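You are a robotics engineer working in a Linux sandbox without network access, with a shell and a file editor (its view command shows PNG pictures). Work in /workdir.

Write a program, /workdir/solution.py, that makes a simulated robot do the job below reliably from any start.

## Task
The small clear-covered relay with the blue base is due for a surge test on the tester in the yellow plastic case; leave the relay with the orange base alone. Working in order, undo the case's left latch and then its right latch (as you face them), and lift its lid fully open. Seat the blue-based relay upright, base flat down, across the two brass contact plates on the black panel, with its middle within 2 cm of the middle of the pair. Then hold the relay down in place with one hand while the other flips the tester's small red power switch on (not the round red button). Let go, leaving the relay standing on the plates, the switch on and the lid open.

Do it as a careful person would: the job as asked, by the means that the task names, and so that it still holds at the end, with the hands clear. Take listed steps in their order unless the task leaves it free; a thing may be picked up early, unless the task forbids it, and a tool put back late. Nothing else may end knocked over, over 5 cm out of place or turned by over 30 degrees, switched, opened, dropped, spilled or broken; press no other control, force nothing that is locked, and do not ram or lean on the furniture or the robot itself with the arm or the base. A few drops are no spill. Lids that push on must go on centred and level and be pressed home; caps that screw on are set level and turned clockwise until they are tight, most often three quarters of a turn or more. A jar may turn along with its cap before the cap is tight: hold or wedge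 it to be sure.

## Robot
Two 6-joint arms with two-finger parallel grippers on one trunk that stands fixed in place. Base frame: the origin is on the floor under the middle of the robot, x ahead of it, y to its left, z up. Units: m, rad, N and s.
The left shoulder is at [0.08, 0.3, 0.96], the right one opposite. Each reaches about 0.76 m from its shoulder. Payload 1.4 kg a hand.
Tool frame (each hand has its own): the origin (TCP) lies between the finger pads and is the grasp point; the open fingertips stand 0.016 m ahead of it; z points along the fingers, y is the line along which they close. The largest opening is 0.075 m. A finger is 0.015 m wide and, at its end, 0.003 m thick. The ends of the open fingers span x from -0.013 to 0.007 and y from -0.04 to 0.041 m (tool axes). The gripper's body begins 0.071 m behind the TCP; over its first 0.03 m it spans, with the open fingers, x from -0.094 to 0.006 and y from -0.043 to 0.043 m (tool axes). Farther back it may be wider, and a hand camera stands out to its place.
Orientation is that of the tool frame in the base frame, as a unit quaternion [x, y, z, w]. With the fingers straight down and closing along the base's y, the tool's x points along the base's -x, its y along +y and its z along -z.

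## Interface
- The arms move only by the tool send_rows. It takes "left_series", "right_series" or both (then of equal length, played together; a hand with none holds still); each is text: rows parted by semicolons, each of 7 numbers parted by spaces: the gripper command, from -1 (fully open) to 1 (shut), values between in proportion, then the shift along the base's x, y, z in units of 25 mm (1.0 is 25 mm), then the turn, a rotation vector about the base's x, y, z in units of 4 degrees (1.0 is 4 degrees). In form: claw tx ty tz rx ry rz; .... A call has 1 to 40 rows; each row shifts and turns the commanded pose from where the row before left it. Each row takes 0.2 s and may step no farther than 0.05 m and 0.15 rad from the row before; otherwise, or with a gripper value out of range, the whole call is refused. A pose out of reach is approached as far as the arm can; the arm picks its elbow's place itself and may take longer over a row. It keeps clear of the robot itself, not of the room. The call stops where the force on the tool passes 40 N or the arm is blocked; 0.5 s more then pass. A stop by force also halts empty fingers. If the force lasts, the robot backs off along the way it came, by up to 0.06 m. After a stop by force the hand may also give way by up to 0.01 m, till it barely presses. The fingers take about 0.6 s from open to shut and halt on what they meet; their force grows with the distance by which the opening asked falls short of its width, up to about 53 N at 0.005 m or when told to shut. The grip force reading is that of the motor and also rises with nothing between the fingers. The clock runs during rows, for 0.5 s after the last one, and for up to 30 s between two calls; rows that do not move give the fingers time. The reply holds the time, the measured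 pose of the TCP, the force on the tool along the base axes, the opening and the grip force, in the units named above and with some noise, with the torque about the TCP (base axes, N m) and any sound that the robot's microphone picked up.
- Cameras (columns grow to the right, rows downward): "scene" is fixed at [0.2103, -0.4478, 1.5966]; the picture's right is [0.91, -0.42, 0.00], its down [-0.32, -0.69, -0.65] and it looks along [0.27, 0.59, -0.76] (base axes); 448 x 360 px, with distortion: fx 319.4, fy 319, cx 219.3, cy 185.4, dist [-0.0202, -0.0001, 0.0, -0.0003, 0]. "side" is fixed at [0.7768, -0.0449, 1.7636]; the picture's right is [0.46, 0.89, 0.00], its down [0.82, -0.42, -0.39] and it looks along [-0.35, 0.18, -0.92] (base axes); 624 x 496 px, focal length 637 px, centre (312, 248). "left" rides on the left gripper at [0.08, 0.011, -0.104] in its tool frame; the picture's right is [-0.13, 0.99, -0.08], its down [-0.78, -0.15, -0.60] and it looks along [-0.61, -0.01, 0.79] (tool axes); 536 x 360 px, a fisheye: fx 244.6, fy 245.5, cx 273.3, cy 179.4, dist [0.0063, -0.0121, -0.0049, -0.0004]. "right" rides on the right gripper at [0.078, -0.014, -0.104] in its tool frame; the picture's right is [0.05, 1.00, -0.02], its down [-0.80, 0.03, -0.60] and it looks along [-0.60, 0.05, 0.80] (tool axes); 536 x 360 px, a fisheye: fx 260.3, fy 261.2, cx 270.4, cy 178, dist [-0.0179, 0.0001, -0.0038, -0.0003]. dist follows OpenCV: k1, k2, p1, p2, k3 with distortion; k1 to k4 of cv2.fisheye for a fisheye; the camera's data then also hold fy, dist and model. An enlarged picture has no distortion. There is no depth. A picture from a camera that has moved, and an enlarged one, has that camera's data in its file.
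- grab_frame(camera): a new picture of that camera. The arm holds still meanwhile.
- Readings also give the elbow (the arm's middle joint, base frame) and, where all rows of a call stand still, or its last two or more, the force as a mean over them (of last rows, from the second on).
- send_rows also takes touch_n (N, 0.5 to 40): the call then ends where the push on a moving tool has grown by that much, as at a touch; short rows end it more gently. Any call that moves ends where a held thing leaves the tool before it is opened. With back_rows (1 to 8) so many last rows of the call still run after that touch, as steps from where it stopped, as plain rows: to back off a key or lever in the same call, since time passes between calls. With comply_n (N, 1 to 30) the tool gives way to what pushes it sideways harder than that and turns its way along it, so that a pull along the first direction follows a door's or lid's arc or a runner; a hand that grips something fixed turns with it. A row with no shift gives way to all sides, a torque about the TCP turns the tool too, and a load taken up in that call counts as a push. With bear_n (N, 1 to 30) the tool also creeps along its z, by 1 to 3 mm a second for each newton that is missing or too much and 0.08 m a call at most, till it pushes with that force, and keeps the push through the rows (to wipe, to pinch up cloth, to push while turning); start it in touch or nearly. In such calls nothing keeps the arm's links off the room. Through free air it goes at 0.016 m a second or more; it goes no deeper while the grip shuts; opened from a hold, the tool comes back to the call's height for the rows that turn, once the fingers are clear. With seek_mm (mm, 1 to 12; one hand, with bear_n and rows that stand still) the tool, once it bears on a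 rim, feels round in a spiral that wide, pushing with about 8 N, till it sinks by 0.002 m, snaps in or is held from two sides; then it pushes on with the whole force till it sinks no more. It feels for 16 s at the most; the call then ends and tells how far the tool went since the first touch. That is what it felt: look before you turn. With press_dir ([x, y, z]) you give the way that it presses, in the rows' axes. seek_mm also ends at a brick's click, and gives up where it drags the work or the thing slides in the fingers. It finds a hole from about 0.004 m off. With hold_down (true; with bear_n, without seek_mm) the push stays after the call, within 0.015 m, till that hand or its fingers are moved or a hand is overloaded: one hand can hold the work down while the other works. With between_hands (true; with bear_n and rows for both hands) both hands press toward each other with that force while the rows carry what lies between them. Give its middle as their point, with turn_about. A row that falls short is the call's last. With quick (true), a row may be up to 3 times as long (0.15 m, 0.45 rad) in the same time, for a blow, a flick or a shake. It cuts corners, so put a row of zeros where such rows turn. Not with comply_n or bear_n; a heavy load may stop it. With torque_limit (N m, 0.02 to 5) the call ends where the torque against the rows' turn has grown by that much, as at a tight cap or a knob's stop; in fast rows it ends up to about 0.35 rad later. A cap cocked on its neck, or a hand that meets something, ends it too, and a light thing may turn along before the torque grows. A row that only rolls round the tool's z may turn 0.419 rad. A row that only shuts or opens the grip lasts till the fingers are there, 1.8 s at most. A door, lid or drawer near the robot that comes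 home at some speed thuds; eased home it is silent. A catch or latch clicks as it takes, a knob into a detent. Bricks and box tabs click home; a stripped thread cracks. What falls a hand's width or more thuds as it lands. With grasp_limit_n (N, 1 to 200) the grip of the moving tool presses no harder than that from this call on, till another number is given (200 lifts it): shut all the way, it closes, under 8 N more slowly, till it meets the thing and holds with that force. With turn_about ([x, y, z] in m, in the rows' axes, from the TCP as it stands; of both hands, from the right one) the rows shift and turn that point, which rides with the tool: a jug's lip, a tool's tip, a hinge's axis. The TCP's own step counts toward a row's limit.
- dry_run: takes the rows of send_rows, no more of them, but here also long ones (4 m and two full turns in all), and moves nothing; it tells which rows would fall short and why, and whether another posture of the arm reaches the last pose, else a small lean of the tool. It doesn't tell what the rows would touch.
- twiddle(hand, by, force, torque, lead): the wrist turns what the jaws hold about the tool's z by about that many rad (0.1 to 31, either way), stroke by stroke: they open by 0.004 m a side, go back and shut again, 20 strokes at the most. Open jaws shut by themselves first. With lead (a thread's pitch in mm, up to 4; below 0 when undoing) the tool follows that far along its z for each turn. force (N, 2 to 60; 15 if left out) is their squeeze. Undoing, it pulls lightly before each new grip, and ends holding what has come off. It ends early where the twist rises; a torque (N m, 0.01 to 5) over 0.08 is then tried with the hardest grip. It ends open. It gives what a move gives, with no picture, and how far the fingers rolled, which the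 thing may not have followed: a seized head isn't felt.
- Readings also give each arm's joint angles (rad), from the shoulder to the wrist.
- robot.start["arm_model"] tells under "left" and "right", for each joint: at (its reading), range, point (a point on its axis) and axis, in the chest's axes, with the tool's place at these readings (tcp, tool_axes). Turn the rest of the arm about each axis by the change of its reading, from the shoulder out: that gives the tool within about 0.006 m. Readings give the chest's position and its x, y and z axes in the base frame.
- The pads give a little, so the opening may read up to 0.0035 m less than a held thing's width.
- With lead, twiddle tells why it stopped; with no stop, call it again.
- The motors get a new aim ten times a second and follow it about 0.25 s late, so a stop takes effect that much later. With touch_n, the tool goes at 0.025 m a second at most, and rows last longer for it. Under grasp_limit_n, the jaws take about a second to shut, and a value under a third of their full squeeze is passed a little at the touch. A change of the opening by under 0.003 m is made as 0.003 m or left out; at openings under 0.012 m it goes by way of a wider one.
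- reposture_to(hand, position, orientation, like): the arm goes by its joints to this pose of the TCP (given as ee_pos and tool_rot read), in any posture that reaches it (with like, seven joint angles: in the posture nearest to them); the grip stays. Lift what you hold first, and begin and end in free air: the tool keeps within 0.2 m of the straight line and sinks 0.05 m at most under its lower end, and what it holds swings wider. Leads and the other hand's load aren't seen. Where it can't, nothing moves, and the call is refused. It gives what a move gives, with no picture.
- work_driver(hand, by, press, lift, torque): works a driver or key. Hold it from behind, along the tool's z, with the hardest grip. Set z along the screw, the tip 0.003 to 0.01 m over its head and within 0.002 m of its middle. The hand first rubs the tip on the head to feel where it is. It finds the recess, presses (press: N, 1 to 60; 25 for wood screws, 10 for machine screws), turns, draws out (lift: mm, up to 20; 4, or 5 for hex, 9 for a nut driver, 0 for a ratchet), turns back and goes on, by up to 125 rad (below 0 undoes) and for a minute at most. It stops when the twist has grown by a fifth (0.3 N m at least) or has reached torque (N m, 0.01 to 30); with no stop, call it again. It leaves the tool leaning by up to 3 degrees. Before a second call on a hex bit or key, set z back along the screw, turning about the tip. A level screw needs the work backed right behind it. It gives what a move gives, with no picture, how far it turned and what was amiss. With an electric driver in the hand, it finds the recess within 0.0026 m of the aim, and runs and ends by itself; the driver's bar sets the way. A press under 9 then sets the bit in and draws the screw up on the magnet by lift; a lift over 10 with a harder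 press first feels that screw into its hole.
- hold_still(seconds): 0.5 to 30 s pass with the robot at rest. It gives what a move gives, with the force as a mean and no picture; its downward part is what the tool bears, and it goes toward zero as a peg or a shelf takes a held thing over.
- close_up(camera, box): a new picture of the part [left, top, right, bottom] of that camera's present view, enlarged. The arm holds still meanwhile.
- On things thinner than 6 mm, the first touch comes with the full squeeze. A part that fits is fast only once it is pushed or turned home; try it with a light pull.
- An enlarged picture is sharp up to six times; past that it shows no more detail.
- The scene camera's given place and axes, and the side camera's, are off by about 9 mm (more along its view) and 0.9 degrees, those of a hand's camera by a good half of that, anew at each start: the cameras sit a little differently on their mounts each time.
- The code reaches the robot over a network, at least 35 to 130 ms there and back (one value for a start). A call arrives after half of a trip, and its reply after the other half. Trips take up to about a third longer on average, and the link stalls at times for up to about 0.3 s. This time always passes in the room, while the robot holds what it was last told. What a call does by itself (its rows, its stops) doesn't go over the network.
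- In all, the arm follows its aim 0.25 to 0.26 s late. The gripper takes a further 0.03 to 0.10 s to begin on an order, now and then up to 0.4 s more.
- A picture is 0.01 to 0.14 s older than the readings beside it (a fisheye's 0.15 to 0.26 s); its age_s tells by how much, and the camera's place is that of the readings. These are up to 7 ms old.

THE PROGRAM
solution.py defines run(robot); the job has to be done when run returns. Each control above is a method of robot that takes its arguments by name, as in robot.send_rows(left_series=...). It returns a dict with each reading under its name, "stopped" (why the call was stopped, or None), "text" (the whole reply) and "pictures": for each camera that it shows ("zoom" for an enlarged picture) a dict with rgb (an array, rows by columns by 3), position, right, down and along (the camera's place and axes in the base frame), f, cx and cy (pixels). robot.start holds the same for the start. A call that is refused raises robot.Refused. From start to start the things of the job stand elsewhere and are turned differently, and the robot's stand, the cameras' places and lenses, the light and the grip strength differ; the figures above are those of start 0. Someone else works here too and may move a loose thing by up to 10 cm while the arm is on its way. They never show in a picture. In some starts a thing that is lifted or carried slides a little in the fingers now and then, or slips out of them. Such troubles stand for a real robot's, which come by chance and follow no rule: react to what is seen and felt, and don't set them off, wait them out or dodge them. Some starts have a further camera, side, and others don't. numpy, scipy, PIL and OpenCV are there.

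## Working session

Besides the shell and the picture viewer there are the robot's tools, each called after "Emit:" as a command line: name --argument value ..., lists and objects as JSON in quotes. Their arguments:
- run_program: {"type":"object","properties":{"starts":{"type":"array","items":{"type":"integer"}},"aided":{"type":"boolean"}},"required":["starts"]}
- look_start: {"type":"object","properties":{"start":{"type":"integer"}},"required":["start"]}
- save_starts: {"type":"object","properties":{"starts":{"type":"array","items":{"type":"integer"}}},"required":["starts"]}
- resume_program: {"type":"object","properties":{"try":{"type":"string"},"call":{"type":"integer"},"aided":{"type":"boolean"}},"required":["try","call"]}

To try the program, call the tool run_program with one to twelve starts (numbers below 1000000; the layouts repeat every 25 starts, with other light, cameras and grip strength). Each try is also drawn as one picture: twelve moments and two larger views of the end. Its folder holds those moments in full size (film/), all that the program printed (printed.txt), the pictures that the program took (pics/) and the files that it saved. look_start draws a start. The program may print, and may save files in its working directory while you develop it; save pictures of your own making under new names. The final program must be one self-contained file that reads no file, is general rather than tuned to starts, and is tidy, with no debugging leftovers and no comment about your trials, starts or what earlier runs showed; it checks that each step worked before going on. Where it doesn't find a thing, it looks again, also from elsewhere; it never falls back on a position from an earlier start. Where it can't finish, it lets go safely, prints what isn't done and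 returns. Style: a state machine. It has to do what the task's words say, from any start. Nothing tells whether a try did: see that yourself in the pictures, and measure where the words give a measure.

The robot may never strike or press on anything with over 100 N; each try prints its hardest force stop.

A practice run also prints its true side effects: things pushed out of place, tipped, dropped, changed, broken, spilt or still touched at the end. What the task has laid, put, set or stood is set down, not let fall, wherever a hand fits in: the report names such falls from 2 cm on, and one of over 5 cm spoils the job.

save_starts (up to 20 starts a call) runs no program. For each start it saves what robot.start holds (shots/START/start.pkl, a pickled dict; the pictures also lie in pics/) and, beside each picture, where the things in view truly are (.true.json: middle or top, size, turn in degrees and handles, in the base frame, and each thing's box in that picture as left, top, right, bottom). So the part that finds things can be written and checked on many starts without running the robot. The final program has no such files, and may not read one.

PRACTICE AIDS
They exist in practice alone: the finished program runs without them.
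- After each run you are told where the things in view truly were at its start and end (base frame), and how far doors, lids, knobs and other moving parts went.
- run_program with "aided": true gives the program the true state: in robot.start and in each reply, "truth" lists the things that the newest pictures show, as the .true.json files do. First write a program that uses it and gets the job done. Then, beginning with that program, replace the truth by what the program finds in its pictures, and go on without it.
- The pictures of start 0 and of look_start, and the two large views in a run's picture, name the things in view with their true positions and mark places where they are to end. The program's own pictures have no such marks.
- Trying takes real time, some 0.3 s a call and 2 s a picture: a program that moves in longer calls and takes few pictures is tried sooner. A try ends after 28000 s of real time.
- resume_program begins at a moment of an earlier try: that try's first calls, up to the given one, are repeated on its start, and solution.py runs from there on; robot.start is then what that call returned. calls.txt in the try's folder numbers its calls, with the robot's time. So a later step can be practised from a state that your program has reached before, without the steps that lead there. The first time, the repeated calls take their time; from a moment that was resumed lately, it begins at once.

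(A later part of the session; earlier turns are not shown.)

Emit:
run_program --starts '[139,136,146,132,141,138,135,145,137,131]' --aided true

```text
start 139: the program ran to its end; ended at 355 s after 170 calls; force stops 0; side effects: none; picture: runs/033_start139/film.png
truly, at the start (base frame, m): surge counter tester left latch middle [0.554, -0.242, 0.847], turned to 0.0 degrees (shut 0.0, open 168.0); surge counter tester right latch middle [0.462, -0.417, 0.847], turned to 0.0 degrees (shut 0.0, open 168.0); surge counter tester lid middle [0.617, -0.387, 0.873], turned to -0.0 degrees (shut 0.0, open 105.0); 24 volt relay middle [0.368, -0.467, 0.77], turned 161.0 degrees; flat black case right latch middle [0.561, 0.386, 0.865], turned to 0.0 degrees (shut 0.0, open 168.0); surge counter tester middle [0.598, -0.377, 0.791], turned -118.0 degrees; 110 volt relay middle [0.384, -0.541, 0.77], turned -174.0 degrees; flat black case handle middle [0.571, 0.57, 0.782], turned to -0.0 degrees (shut 0.0, open 90.0); deep black case left handle middle [0.496, -0.631, 0.845], turned to -0.0 degrees (shut 0.0, open 90.0); deep black case left latch middle [0.31, -0.69, 0.962], turned to 0.0 degrees (shut 0.0, open 168.0); flat black case lid middle [0.748, 0.562, 0.898], turned to -0.0 degrees (shut 0.0, open 100.0)
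truly, at the end (base frame, m): surge counter tester left latch middle [0.547, -0.24, 0.771], turned to 168.0 degrees (shut 0.0, open 168.0); surge counter tester right latch middle [0.457, -0.416, 0.771], turned to 168.0 degrees (shut 0.0, open 168.0); surge counter tester lid middle [0.77, -0.466, 0.943], turned to 105.0 degrees (shut 0.0, open 105.0); 24 volt relay middle [0.588, -0.456, 0.854], turned -117.0 degrees; counter tester contact pad top [0.582, -0.454, 0.825], turned -117.0 degrees; surge counter tester power switch middle [0.634, -0.284, 0.836], turned to 18.0 degrees (shut -18.0, open 18.0); deep black case left latch middle [0.31, -0.69, 0.962], turned to 0.0 degrees (shut 0.0, open 168.0); 110 volt relay middle [0.384, -0.541, 0.77], turned -174.0 degrees; surge counter tester fire button middle [0.595, -0.331, 0.828], slid to -0.0 (shut 0.0, open 0.004); flat black case right latch middle [0.561, 0.386, 0.865], turned to 0.0 degrees (shut 0.0, open 168.0); deep black case left handle middle [0.496, -0.631, 0.845], turned to -0.0 degrees (shut 0.0, open 90.0); surge counter tester middle [0.597, -0.377, 0.791], turned -117.0 degrees
truly, parts that move: surge counter tester left latch turns from 0 (shut) to 168 (open) degrees: 0 at the start, 0 to 168 on the way, 168 at the end; surge counter tester right latch turns from 0 (shut) to 168 (open) degrees: 0 at the start, 0 to 168 on the way, 168 at the end; surge counter tester lid turns from 0 (shut) to 105 (open) degrees: -0 at the start, -0 to 105 on the way, 105 at the end; flat black case right latch turns from 0 (shut) to 168 (open) degrees: 0 at the start, 0 to 0 on the way, 0 at the end; flat black case handle turns from 0 (shut) to 90 (open) degrees: -0 at the start, -0 to -0 on the way, -0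 at the end; deep black case left handle turns from 0 (shut) to 90 (open) degrees: -0 at the start, -0 to -0 on the way, -0 at the end; deep black case left latch turns from 0 (shut) to 168 (open) degrees: 0 at the start, 0 to 0 on the way, 0 at the end; flat black case lid turns from 0 (shut) to 100 (open) degrees: -0 at the start, -0 to -0 on the way, -0 at the end
calls 171 cpu 97

start 136: the program ran to its end; ended at 384 s after 185 calls; force stops 0; side effects: none; picture: runs/033_start136/film.png
truly, at the start (base frame, m): surge counter tester left latch middle [0.462, -0.277, 0.865], turned to 0.0 degrees (shut 0.0, open 168.0); surge counter tester right latch middle [0.428, -0.473, 0.865], turned to 0.0 degrees (shut 0.0, open 168.0); surge counter tester lid middle [0.567, -0.396, 0.891], turned to -0.0 degrees (shut 0.0, open 105.0); 24 volt relay middle [0.328, -0.508, 0.788], turned -19.0 degrees; 110 volt relay middle [0.328, -0.596, 0.788], turned -174.0 degrees; flat black case right latch middle [0.587, 0.417, 0.883], turned to 0.0 degrees (shut 0.0, open 168.0); deep black case left latch middle [0.253, -0.745, 0.98], turned to 0.0 degrees (shut 0.0, open 168.0); deep black case left handle middle [0.439, -0.686, 0.863], turned to -0.0 degrees (shut 0.0, open 90.0); flat black case handle middle [0.598, 0.601, 0.8], turned to -0.0 degrees (shut 0.0, open 90.0); surge counter tester middle [0.545, -0.392, 0.809], turned -100.0 degrees
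truly, at the end (base frame, m): surge counter tester left latch middle [0.459, -0.272, 0.79], turned to 168.0 degrees (shut 0.0, open 168.0); surge counter tester right latch middle [0.413, -0.465, 0.79], turned to 168.0 degrees (shut 0.0, open 168.0); surge counter tester lid middle [0.729, -0.438, 0.961], turned to 105.0 degrees (shut 0.0, open 105.0); 24 volt relay middle [0.549, -0.467, 0.872], turned -2.0 degrees; counter tester contact pad top [0.544, -0.471, 0.843], turned -103.0 degrees; surge counter tester power switch middle [0.554, -0.294, 0.855], turned to 18.0 degrees (shut -18.0, open 18.0); surge counter tester fire button middle [0.527, -0.349, 0.847], slid to -0.0 (shut 0.0, open 0.004); 110 volt relay middle [0.328, -0.596, 0.788], turned -174.0 degrees; surge counter tester middle [0.54, -0.393, 0.809], turned -103.0 degrees; deep black case left latch middle [0.253, -0.745, 0.98], turned to 0.0 degrees (shut 0.0, open 168.0); deep black case left handle middle [0.439, -0.686, 0.863], turned to -0.0 degrees (shut 0.0, open 90.0)
truly, parts that move: surge counter tester left latch turns from 0 (shut) to 168 (open) degrees: 0 at the start, 0 to 168 on the way, 168 at the end; surge counter tester right latch turns from 0 (shut) to 168 (open) degrees: 0 at the start, 0 to 168 on the way, 168 at the end; surge counter tester lid turns from 0 (shut) to 105 (open) degrees: -0 at the start, -0 to 105 on the way, 105 at the end; flat black case right latch turns from 0 (shut) to 168 (open) degrees: 0 at the start, 0 to 0 on the way, 0 at the end; deep black case left latch turns from 0 (shut) to 168 (open) degrees: 0 at the start, 0 to 0 on the way, 0 at the end; deep black case left handle turns from 0 (shut) to 90 (open) degrees: -0 at the start, -0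 to -0 on the way, -0 at the end; flat black case handle turns from 0 (shut) to 90 (open) degrees: -0 at the start, -0 to -0 on the way, -0 at the end; surge counter tester power switch turns from -18 (shut) to 18 (open) degrees: -18 at the start, -18 to 18 on the way, 18 at the end
Setback in seating the relay on the plates: the relay has moved.
calls 186 cpu 120

start 146: the program ran to its end; ended at 435 s after 228 calls; force stops 0; side effects: none; picture: runs/033_start146/film.png
truly, at the start (base frame, m): surge counter tester left latch middle [0.462, -0.365, 0.854], turned to 0.0 degrees (shut 0.0, open 168.0); surge counter tester right latch middle [0.403, -0.554, 0.854], turned to 0.0 degrees (shut 0.0, open 168.0); surge counter tester lid middle [0.55, -0.496, 0.88], turned to -0.0 degrees (shut 0.0, open 105.0); 24 volt relay middle [0.306, -0.549, 0.777], turned 8.0 degrees; 110 volt relay middle [0.282, -0.61, 0.777], turned 175.0 degrees; deep black case left latch middle [0.179, -0.742, 0.969], turned to 0.0 degrees (shut 0.0, open 168.0); flat black case right latch middle [0.671, 0.261, 0.872], turned to 0.0 degrees (shut 0.0, open 168.0); deep black case left handle middle [0.373, -0.72, 0.852], turned to -0.0 degrees (shut 0.0, open 90.0); flat black case handle middle [0.717, 0.44, 0.789], turned to -0.0 degrees (shut 0.0, open 90.0); surge counter tester middle [0.529, -0.49, 0.798], turned -107.0 degrees; deep black case middle [0.287, -0.945, 0.855], turned -111.0 degrees; deep black case lid middle [0.287, -0.945, 1.016], turned to -0.0 degrees (shut 0.0, open 100.0)
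truly, at the end (base frame, m): surge counter tester left latch middle [0.457, -0.368, 0.778], turned to 168.0 degrees (shut 0.0, open 168.0); surge counter tester right latch middle [0.387, -0.553, 0.778], turned to 168.0 degrees (shut 0.0, open 168.0); surge counter tester lid middle [0.703, -0.567, 0.949], turned to 105.0 degrees (shut 0.0, open 105.0); 24 volt relay middle [0.522, -0.566, 0.861], turned 64.0 degrees; counter tester contact pad top [0.515, -0.576, 0.832], turned -111.0 degrees; surge counter tester power switch middle [0.548, -0.401, 0.843], turned to 18.0 degrees (shut -18.0, open 18.0); surge counter tester fire button middle [0.514, -0.453, 0.835], slid to -0.0 (shut 0.0, open 0.004); 110 volt relay middle [0.282, -0.61, 0.777], turned 175.0 degrees; deep black case left latch middle [0.179, -0.742, 0.969], turned to 0.0 degrees (shut 0.0, open 168.0); surge counter tester middle [0.522, -0.498, 0.798], turned -111.0 degrees; deep black case left handle middle [0.373, -0.72, 0.852], turned to -0.0 degrees (shut 0.0, open 90.0)
truly, parts that move: surge counter tester left latch turns from 0 (shut) to 168 (open) degrees: 0 at the start, 0 to 168 on the way, 168 at the end; surge counter tester right latch turns from 0 (shut) to 168 (open) degrees: 0 at the start, 0 to 168 on the way, 168 at the end; surge counter tester lid turns from 0 (shut) to 105 (open) degrees: -0 at the start, -0 to 105 on the way, 105 at the end; deep black case left latch turns from 0 (shut) to 168 (open) degrees: 0 at the start, 0 to 0 on the way, 0 at the end; flat black case right latch turns from 0 (shut) to 168 (open) degrees: 0 at the start, 0 to 0 on the way, 0 at the end; deep black case left handle turns from 0 (shut) to 90 (open) degrees: -0 at the start, -0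 to -0 on the way, -0 at the end; flat black case handle turns from 0 (shut) to 90 (open) degrees: -0 at the start, -0 to -0 on the way, -0 at the end; deep black case lid turns from 0 (shut) to 100 (open) degrees: -0 at the start, -0 to -0 on the way, -0 at the end
calls 229 cpu 110

start 132: the program ran to its end; ended at 405 s after 213 calls; force stops 0; side effects: none; picture: runs/033_start132/film.png
truly, at the start (base frame, m): surge counter tester left latch middle [0.504, -0.315, 0.863], turned to 0.0 degrees (shut 0.0, open 168.0); surge counter tester right latch middle [0.429, -0.498, 0.863], turned to 0.0 degrees (shut 0.0, open 168.0); surge counter tester lid middle [0.58, -0.453, 0.888], turned to -0.0 degrees (shut 0.0, open 105.0); 24 volt relay middle [0.299, -0.57, 0.785], turned -56.0 degrees; 110 volt relay middle [0.345, -0.628, 0.785], turned -176.0 degrees; deep black case left latch middle [0.263, -0.774, 0.978], turned to 0.0 degrees (shut 0.0, open 168.0); flat black case right latch middle [0.643, 0.424, 0.881], turned to 0.0 degrees (shut 0.0, open 168.0); deep black case left handle middle [0.451, -0.723, 0.861], turned to -0.0 degrees (shut 0.0, open 90.0); flat black case handle middle [0.662, 0.608, 0.797], turned to -0.0 degrees (shut 0.0, open 90.0); surge counter tester middle [0.56, -0.445, 0.806], turned -113.0 degrees
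truly, at the end (base frame, m): surge counter tester left latch middle [0.503, -0.31, 0.787], turned to 168.0 degrees (shut 0.0, open 168.0); surge counter tester right latch middle [0.422, -0.49, 0.787], turned to 168.0 degrees (shut 0.0, open 168.0); surge counter tester lid middle [0.737, -0.524, 0.958], turned to 105.0 degrees (shut 0.0, open 105.0); 24 volt relay middle [0.562, -0.516, 0.869], turned -39.0 degrees; counter tester contact pad top [0.549, -0.521, 0.84], turned -114.0 degrees; surge counter tester power switch middle [0.592, -0.349, 0.852], turned to 18.0 degrees (shut -18.0, open 18.0); surge counter tester fire button middle [0.555, -0.398, 0.844], slid to -0.0 (shut 0.0, open 0.004); 110 volt relay middle [0.345, -0.628, 0.785], turned -176.0 degrees; surge counter tester middle [0.56, -0.444, 0.806], turned -114.0 degrees; deep black case left latch middle [0.263, -0.774, 0.978], turned to 0.0 degrees (shut 0.0, open 168.0); deep black case left handle middle [0.451, -0.723, 0.861], turned to -0.0 degrees (shut 0.0, open 90.0)
truly, parts that move: surge counter tester left latch turns from 0 (shut) to 168 (open) degrees: 0 at the start, 0 to 168 on the way, 168 at the end; surge counter tester right latch turns from 0 (shut) to 168 (open) degrees: 0 at the start, 0 to 168 on the way, 168 at the end; surge counter tester lid turns from 0 (shut) to 105 (open) degrees: -0 at the start, -0 to 105 on the way, 105 at the end; deep black case left latch turns from 0 (shut) to 168 (open) degrees: 0 at the start, 0 to 0 on the way, 0 at the end; flat black case right latch turns from 0 (shut) to 168 (open) degrees: 0 at the start, 0 to 0 on the way, 0 at the end; deep black case left handle turns from 0 (shut) to 90 (open) degrees: -0 at the start, -0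 to -0 on the way, -0 at the end; flat black case handle turns from 0 (shut) to 90 (open) degrees: -0 at the start, -0 to -0 on the way, -0 at the end; deep black case lid turns from 0 (shut) to 100 (open) degrees: -0 at the start, -0 to -0 on the way, -0 at the end
calls 214 cpu 107

start 141: the program ran to its end; ended at 331 s after 165 calls; force stops 0; side effects: none; picture: runs/033_start141/film.png
truly, at the start (base frame, m): surge counter tester left latch middle [0.493, 0.126, 0.859], turned to 0.0 degrees (shut 0.0, open 168.0); surge counter tester right latch middle [0.546, -0.065, 0.859], turned to 0.0 degrees (shut 0.0, open 168.0); surge counter tester lid middle [0.638, 0.063, 0.885], turned to -0.0 degrees (shut 0.0, open 105.0); 24 volt relay middle [0.422, -0.11, 0.782], turned -3.0 degrees; 110 volt relay middle [0.543, -0.236, 0.782], turned -136.0 degrees; deep black case left latch middle [0.576, -0.4, 0.974], turned to 0.0 degrees (shut 0.0, open 168.0); deep black case left handle middle [0.686, -0.239, 0.857], turned to -0.0 degrees (shut 0.0, open 90.0); surge counter tester middle [0.617, 0.057, 0.803], turned -75.0 degrees; deep black case middle [0.801, -0.451, 0.86], turned -62.0 degrees
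truly, at the end (base frame, m): surge counter tester left latch middle [0.484, 0.124, 0.783], turned to 168.0 degrees (shut 0.0, open 168.0); surge counter tester right latch middle [0.532, -0.068, 0.783], turned to 168.0 degrees (shut 0.0, open 168.0); surge counter tester lid middle [0.801, 0.101, 0.955], turned to 105.0 degrees (shut 0.0, open 105.0); 24 volt relay middle [0.652, -0.014, 0.866], turned 19.0 degrees; counter tester contact pad top [0.651, -0.014, 0.837], turned -76.0 degrees; surge counter tester power switch middle [0.579, 0.148, 0.848], turned to 18.0 degrees (shut -18.0, open 18.0); deep black case left latch middle [0.576, -0.4, 0.974], turned to 0.0 degrees (shut 0.0, open 168.0); surge counter tester fire button middle [0.58, 0.087, 0.84], slid to -0.0 (shut 0.0, open 0.004); 110 volt relay middle [0.543, -0.236, 0.782], turned -136.0 degrees
truly, parts that move: surge counter tester left latch turns from 0 (shut) to 168 (open) degrees: 0 at the start, 0 to 168 on the way, 168 at the end; surge counter tester right latch turns from 0 (shut) to 168 (open) degrees: 0 at the start, 0 to 168 on the way, 168 at the end; surge counter tester lid turns from 0 (shut) to 105 (open) degrees: -0 at the start, -0 to 105 on the way, 105 at the end; deep black case left latch turns from 0 (shut) to 168 (open) degrees: 0 at the start, 0 to 0 on the way, 0 at the end; deep black case left handle turns from 0 (shut) to 90 (open) degrees: -0 at the start, -0 to -0 on the way, -0 at the end; surge counter tester power switch turns from -18 (shut) to 18 (open) degrees: -18 at the start, -18 to 18 on the way, 18 at the end; surge counter tester fire button slides from 0 (shut) to 4 (open) mm: -0 at the start, -0 to -0 on the way, -0 at the end
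calls 166 cpu 98

start 138: the program ran to its end; ended at 727 s after 316 calls; force stops 0; side effects: relay a tipped; surge on the floor; relay a on the floor; surge was pushed out of place; picture: runs/033_start138/film.png
truly, at the start (base frame, m): surge counter tester left latch middle [0.5, 0.057, 0.846], turned to 0.0 degrees (shut 0.0, open 168.0); surge counter tester right latch middle [0.589, -0.12, 0.846], turned to 0.0 degrees (shut 0.0, open 168.0); surge counter tester lid middle [0.654, 0.024, 0.872], turned to -0.0 degrees (shut 0.0, open 105.0); 24 volt relay middle [0.481, -0.281, 0.769], turned -179.0 degrees; 110 volt relay middle [0.576, -0.286, 0.769], turned -135.0 degrees; deep black case left latch middle [0.61, -0.45, 0.961], turned to 0.0 degrees (shut 0.0, open 168.0); deep black case left handle middle [0.719, -0.288, 0.844], turned to -0.0 degrees (shut 0.0, open 90.0); surge counter tester middle [0.635, 0.014, 0.79], turned -63.0 degrees
truly, at the end (base frame, m): surge counter tester right latch middle [1.733, -0.299, 0.023], turned to 154.1 degrees (shut 0.0, open 168.0); surge counter tester lid middle [1.746, -0.624, 0.192], turned to 105.0 degrees (shut 0.0, open 105.0); 24 volt relay middle [1.724, 0.091, 0.008], turned 12.0 degrees; counter tester contact pad top [1.719, -0.438, 0.074], turned 165.0 degrees; 110 volt relay middle [0.576, -0.286, 0.769], turned -135.0 degrees; deep black case left handle middle [0.719, -0.288, 0.844], turned to -0.0 degrees (shut 0.0, open 90.0); deep black case left latch middle [0.61, -0.45, 0.961], turned to 0.0 degrees (shut 0.0, open 168.0)
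truly, parts that move: surge counter tester left latch turns from 0 (shut) to 168 (open) degrees: 0 at the start, 0 to 168 on the way, 145.8 at the end; surge counter tester right latch turns from 0 (shut) to 168 (open) degrees: 0 at the start, 0 to 168 on the way, 154.1 at the end; surge counter tester lid turns from 0 (shut) to 105 (open) degrees: -0 at the start, -0 to 105 on the way, 105 at the end; deep black case left latch turns from 0 (shut) to 168 (open) degrees: 0 at the start, 0 to 0 on the way, 0 at the end; deep black case left handle turns from 0 (shut) to 90 (open) degrees: -0 at the start, -0 to -0 on the way, -0 at the end; surge counter tester power switch turns from -18 (shut) to 18 (open) degrees: -18 at the start, -18 to 18 on the way, 18 at the end; surge counter tester fire button slides from 0 (shut) to 4 (open) mm: -0 at the start, -0 to -0 on the way, -0 at the end
Setback in setting the relay aside: the tester isn't in sight.
Setback in setting the relay aside: the tester isn't in sight.
Setback in setting the relay aside: the tester isn't in sight.
Not done: seating the relay on the plates; putting the tester back in its place; checking the result.
calls 317 cpu 274

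start 135: the program ran to its end; ended at 372 s after 195 calls; force stops 0; side effects: none; picture: runs/033_start135/film.png
truly, at the start (base frame, m): surge counter tester left latch middle [0.497, 0.036, 0.851], turned to 0.0 degrees (shut 0.0, open 168.0); surge counter tester right latch middle [0.596, -0.136, 0.851], turned to 0.0 degrees (shut 0.0, open 168.0); surge counter tester lid middle [0.653, 0.011, 0.877], turned to -0.0 degrees (shut 0.0, open 105.0); 24 volt relay middle [0.521, -0.151, 0.774], turned -51.0 degrees; 110 volt relay middle [0.576, -0.271, 0.774], turned -136.0 degrees; deep black case left latch middle [0.607, -0.435, 0.966], turned to 0.0 degrees (shut 0.0, open 168.0); deep black case left handle middle [0.719, -0.275, 0.849], turned to -0.0 degrees (shut 0.0, open 90.0); surge counter tester middle [0.635, 0.001, 0.795], turned -60.0 degrees
truly, at the end (base frame, m): surge counter tester left latch middle [0.492, 0.032, 0.775], turned to 168.0 degrees (shut 0.0, open 168.0); surge counter tester right latch middle [0.591, -0.14, 0.775], turned to 168.0 degrees (shut 0.0, open 168.0); surge counter tester lid middle [0.802, 0.097, 0.947], turned to 105.0 degrees (shut 0.0, open 105.0); 24 volt relay middle [0.695, -0.051, 0.858], turned -69.0 degrees; counter tester contact pad top [0.69, -0.054, 0.829], turned -60.0 degrees; surge counter tester power switch middle [0.576, 0.081, 0.84], turned to 18.0 degrees (shut -18.0, open 18.0); deep black case left latch middle [0.607, -0.435, 0.966], turned to 0.0 degrees (shut 0.0, open 168.0); surge counter tester fire button middle [0.594, 0.023, 0.832], slid to -0.0 (shut 0.0, open 0.004); 110 volt relay middle [0.576, -0.271, 0.774], turned -136.0 degrees
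truly, parts that move: surge counter tester left latch turns from 0 (shut) to 168 (open) degrees: 0 at the start, 0 to 168 on the way, 168 at the end; surge counter tester right latch turns from 0 (shut) to 168 (open) degrees: 0 at the start, 0 to 168 on the way, 168 at the end; surge counter tester lid turns from 0 (shut) to 105 (open) degrees: -0 at the start, -0 to 105 on the way, 105 at the end; deep black case left latch turns from 0 (shut) to 168 (open) degrees: 0 at the start, 0 to 0 on the way, 0 at the end; deep black case left handle turns from 0 (shut) to 90 (open) degrees: -0 at the start, -0 to -0 on the way, -0 at the end; deep black case lid turns from 0 (shut) to 100 (open) degrees: -0 at the start, -0 to -0 on the way, -0 at the end; surge counter tester power switch turns from -18 (shut) to 18 (open) degrees: -18 at the start, -18 to 18 on the way, 18 at the end; surge counter tester fire button slides from 0 (shut) to 4 (open) mm: -0 at the start, -0 to -0 on the way, -0 at the end
calls 196 cpu 111

start 145: the program ran to its end; ended at 404 s after 178 calls; force stops 0; side effects: none; picture: runs/033_start145/film.png
truly, at the start (base frame, m): surge counter tester left latch middle [0.488, -0.265, 0.856], turned to 0.0 degrees (shut 0.0, open 168.0); surge counter tester right latch middle [0.417, -0.45, 0.856], turned to 0.0 degrees (shut 0.0, open 168.0); surge counter tester lid middle [0.567, -0.402, 0.882], turned to -0.0 degrees (shut 0.0, open 105.0); 24 volt relay middle [0.286, -0.376, 0.779], turned 64.0 degrees; flat black case right latch middle [0.585, 0.379, 0.874], turned to 0.0 degrees (shut 0.0, open 168.0); surge counter tester middle [0.547, -0.394, 0.8], turned -111.0 degrees; 110 volt relay middle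 [0.3, -0.583, 0.779], turned -175.0 degrees; flat black case handle middle [0.6, 0.563, 0.791], turned to -0.0 degrees (shut 0.0, open 90.0); deep black case left handle middle [0.409, -0.676, 0.854], turned to -0.0 degrees (shut 0.0, open 90.0)
truly, at the end (base frame, m): surge counter tester left latch middle [0.476, -0.26, 0.78], turned to 168.0 degrees (shut 0.0, open 168.0); surge counter tester right latch middle [0.406, -0.445, 0.78], turned to 168.0 degrees (shut 0.0, open 168.0); surge counter tester lid middle [0.722, -0.46, 0.952], turned to 105.0 degrees (shut 0.0, open 105.0); 24 volt relay middle [0.538, -0.462, 0.863], turned 51.0 degrees; counter tester contact pad top [0.534, -0.468, 0.834], turned -111.0 degrees; surge counter tester power switch middle [0.568, -0.293, 0.845], turned to 18.0 degrees (shut -18.0, open 18.0); surge counter tester fire button middle [0.533, -0.345, 0.837], slid to -0.0 (shut 0.0, open 0.004); 110 volt relay middle [0.3, -0.583, 0.779], turned -175.0 degrees; surge counter tester middle [0.54, -0.39, 0.8], turned -111.0 degrees; deep black case left latch middle [0.221, -0.731, 0.971], turned to 0.0 degrees (shut 0.0, open 168.0); deep black case left handle middle [0.409, -0.676, 0.854], turned to -0.0 degrees (shut 0.0, open 90.0); flat black case right latch middle [0.585, 0.379, 0.874], turned to 0.0 degrees (shut 0.0, open 168.0)
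truly, parts that move: surge counter tester left latch turns from 0 (shut) to 168 (open) degrees: 0 at the start, 0 to 168 on the way, 168 at the end; surge counter tester right latch turns from 0 (shut) to 168 (open) degrees: 0 at the start, 0 to 168 on the way, 168 at the end; surge counter tester lid turns from 0 (shut) to 105 (open) degrees: -0 at the start, -0 to 105 on the way, 105 at the end; flat black case right latch turns from 0 (shut) to 168 (open) degrees: 0 at the start, 0 to 0 on the way, 0 at the end; flat black case handle turns from 0 (shut) to 90 (open) degrees: -0 at the start, -0 to -0 on the way, -0 at the end; deep black case left handle turns from 0 (shut) to 90 (open) degrees: -0 at the start, -0 to -0 on the way, -0 at the end; deep black case left latch turns from 0 (shut) to 168 (open) degrees: 0 at the start, 0 to 0 on the way, 0 at the end; surge counter tester power switch turns from -18 (shut) to 18 (open) degrees: -18 at the start, -18 to 18 on the way, 18 at the end
calls 179 cpu 134

start 137: the program ran to its end; ended at 282 s after 141 calls; force stops 0; side effects: none; picture: runs/033_start137/film.png
truly, at the start (base frame, m): surge counter tester left latch middle [0.456, 0.127, 0.863], turned to 0.0 degrees (shut 0.0, open 168.0); surge counter tester right latch middle [0.591, -0.019, 0.863], turned to 0.0 degrees (shut 0.0, open 168.0); surge counter tester lid middle [0.614, 0.138, 0.888], turned to -0.0 degrees (shut 0.0, open 105.0); 24 volt relay middle [0.503, -0.112, 0.785], turned -94.0 degrees; deep black case left latch middle [0.61, -0.314, 0.978], turned to 0.0 degrees (shut 0.0, open 168.0); 110 volt relay middle [0.568, -0.153, 0.785], turned -133.0 degrees; surge counter tester middle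 [0.598, 0.123, 0.806], turned -47.0 degrees; deep black case left handle middle [0.712, -0.147, 0.861], turned to -0.0 degrees (shut 0.0, open 90.0)
truly, at the end (base frame, m): surge counter tester left latch middle [0.455, 0.126, 0.787], turned to 168.0 degrees (shut 0.0, open 168.0); surge counter tester right latch middle [0.589, -0.02, 0.787], turned to 168.0 degrees (shut 0.0, open 168.0); surge counter tester lid middle [0.744, 0.257, 0.958], turned to 105.0 degrees (shut 0.0, open 105.0); 24 volt relay middle [0.669, 0.084, 0.869], turned -108.0 degrees; counter tester contact pad top [0.668, 0.085, 0.84], turned -47.0 degrees; surge counter tester power switch middle [0.526, 0.192, 0.852], turned to 18.0 degrees (shut -18.0, open 18.0); surge counter tester fire button middle [0.556, 0.139, 0.844], slid to -0.0 (shut 0.0, open 0.004); deep black case left latch middle [0.61, -0.314, 0.978], turned to 0.0 degrees (shut 0.0, open 168.0); 110 volt relay middle [0.568, -0.153, 0.785], turned -133.0 degrees; surge counter tester middle [0.6, 0.125, 0.806], turned -47.0 degrees
truly, parts that move: surge counter tester left latch turns from 0 (shut) to 168 (open) degrees: 0 at the start, 0 to 168 on the way, 168 at the end; surge counter tester right latch turns from 0 (shut) to 168 (open) degrees: 0 at the start, 0 to 168 on the way, 168 at the end; surge counter tester lid turns from 0 (shut) to 105 (open) degrees: -0 at the start, -0 to 105 on the way, 105 at the end; deep black case left latch turns from 0 (shut) to 168 (open) degrees: 0 at the start, 0 to 0 on the way, 0 at the end; deep black case left handle turns from 0 (shut) to 90 (open) degrees: -0 at the start, -0 to -0 on the way, -0 at the end; deep black case lid turns from 0 (shut) to 100 (open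) degrees: -0 at the start, -0 to -0 on the way, -0 at the end; surge counter tester power switch turns from -18 (shut) to 18 (open) degrees: -18 at the start, -18 to 18 on the way, 18 at the end; surge counter tester fire button slides from 0 (shut) to 4 (open) mm: -0 at the start, -0 to -0 on the way, -0 at the end
calls 142 cpu 93

start 131: the program ran to its end; ended at 408 s after 197 calls; force stops 0; side effects: none; picture: runs/033_start131/film.png
truly, at the start (base frame, m): surge counter tester left latch middle [0.343, 0.481, 0.864], turned to 0.0 degrees (shut 0.0, open 168.0); surge counter tester right latch middle [0.541, 0.495, 0.864], turned to 0.0 degrees (shut 0.0, open 168.0); surge counter tester lid middle [0.434, 0.611, 0.89], turned to -0.0 degrees (shut 0.0, open 105.0); 24 volt relay middle [0.498, 0.283, 0.787], turned 41.0 degrees; surge counter tester middle [0.435, 0.589, 0.808], turned 4.0 degrees
truly, at the end (base frame, m): surge counter tester left latch middle [0.343, 0.473, 0.792], turned to 152.2 degrees (shut 0.0, open 168.0); surge counter tester right latch middle [0.541, 0.476, 0.789], turned to 162.6 degrees (shut 0.0, open 168.0); surge counter tester lid middle [0.447, 0.782, 0.96], turned to 105.0 degrees (shut 0.0, open 105.0); 24 volt relay middle [0.52, 0.611, 0.871], turned 8.0 degrees; counter tester contact pad top [0.519, 0.608, 0.842], turned -1.0 degrees; surge counter tester power switch middle [0.344, 0.58, 0.853], turned to 18.0 degrees (shut -18.0, open 18.0); surge counter tester fire button middle [0.403, 0.565, 0.845], slid to -0.0 (shut 0.0, open 0.004); surge counter tester middle [0.444, 0.588, 0.808], turned -1.0 degrees
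truly, parts that move: surge counter tester left latch turns from 0 (shut) to 168 (open) degrees: 0 at the start, 0 to 168 on the way, 152.2 at the end; surge counter tester right latch turns from 0 (shut) to 168 (open) degrees: 0 at the start, 0 to 168 on the way, 162.6 at the end; surge counter tester lid turns from 0 (shut) to 105 (open) degrees: -0 at the start, -0 to 105 on the way, 105 at the end; deep black case left handle turns from 0 (shut) to 90 (open) degrees: -0 at the start, -0 to -0 on the way, -0 at the end; deep black case left latch turns from 0 (shut) to 168 (open) degrees: 0 at the start, 0 to 0 on the way, 0 at the end; deep black case lid turns from 0 (shut) to 100 (open) degrees: -0 at the start, -0 to -0 on the way, -0 at the end; surge counter tester power switch turns from -18 (shut) to 18 (open) degrees: -18 at the start, -18 to 18 on the way, 18 at the end; surge counter tester fire button slides from 0 (shut) to 4 (open) mm: -0 at the start, -0 to -0 on the way, -0 at the end
calls 198 cpu 97
```

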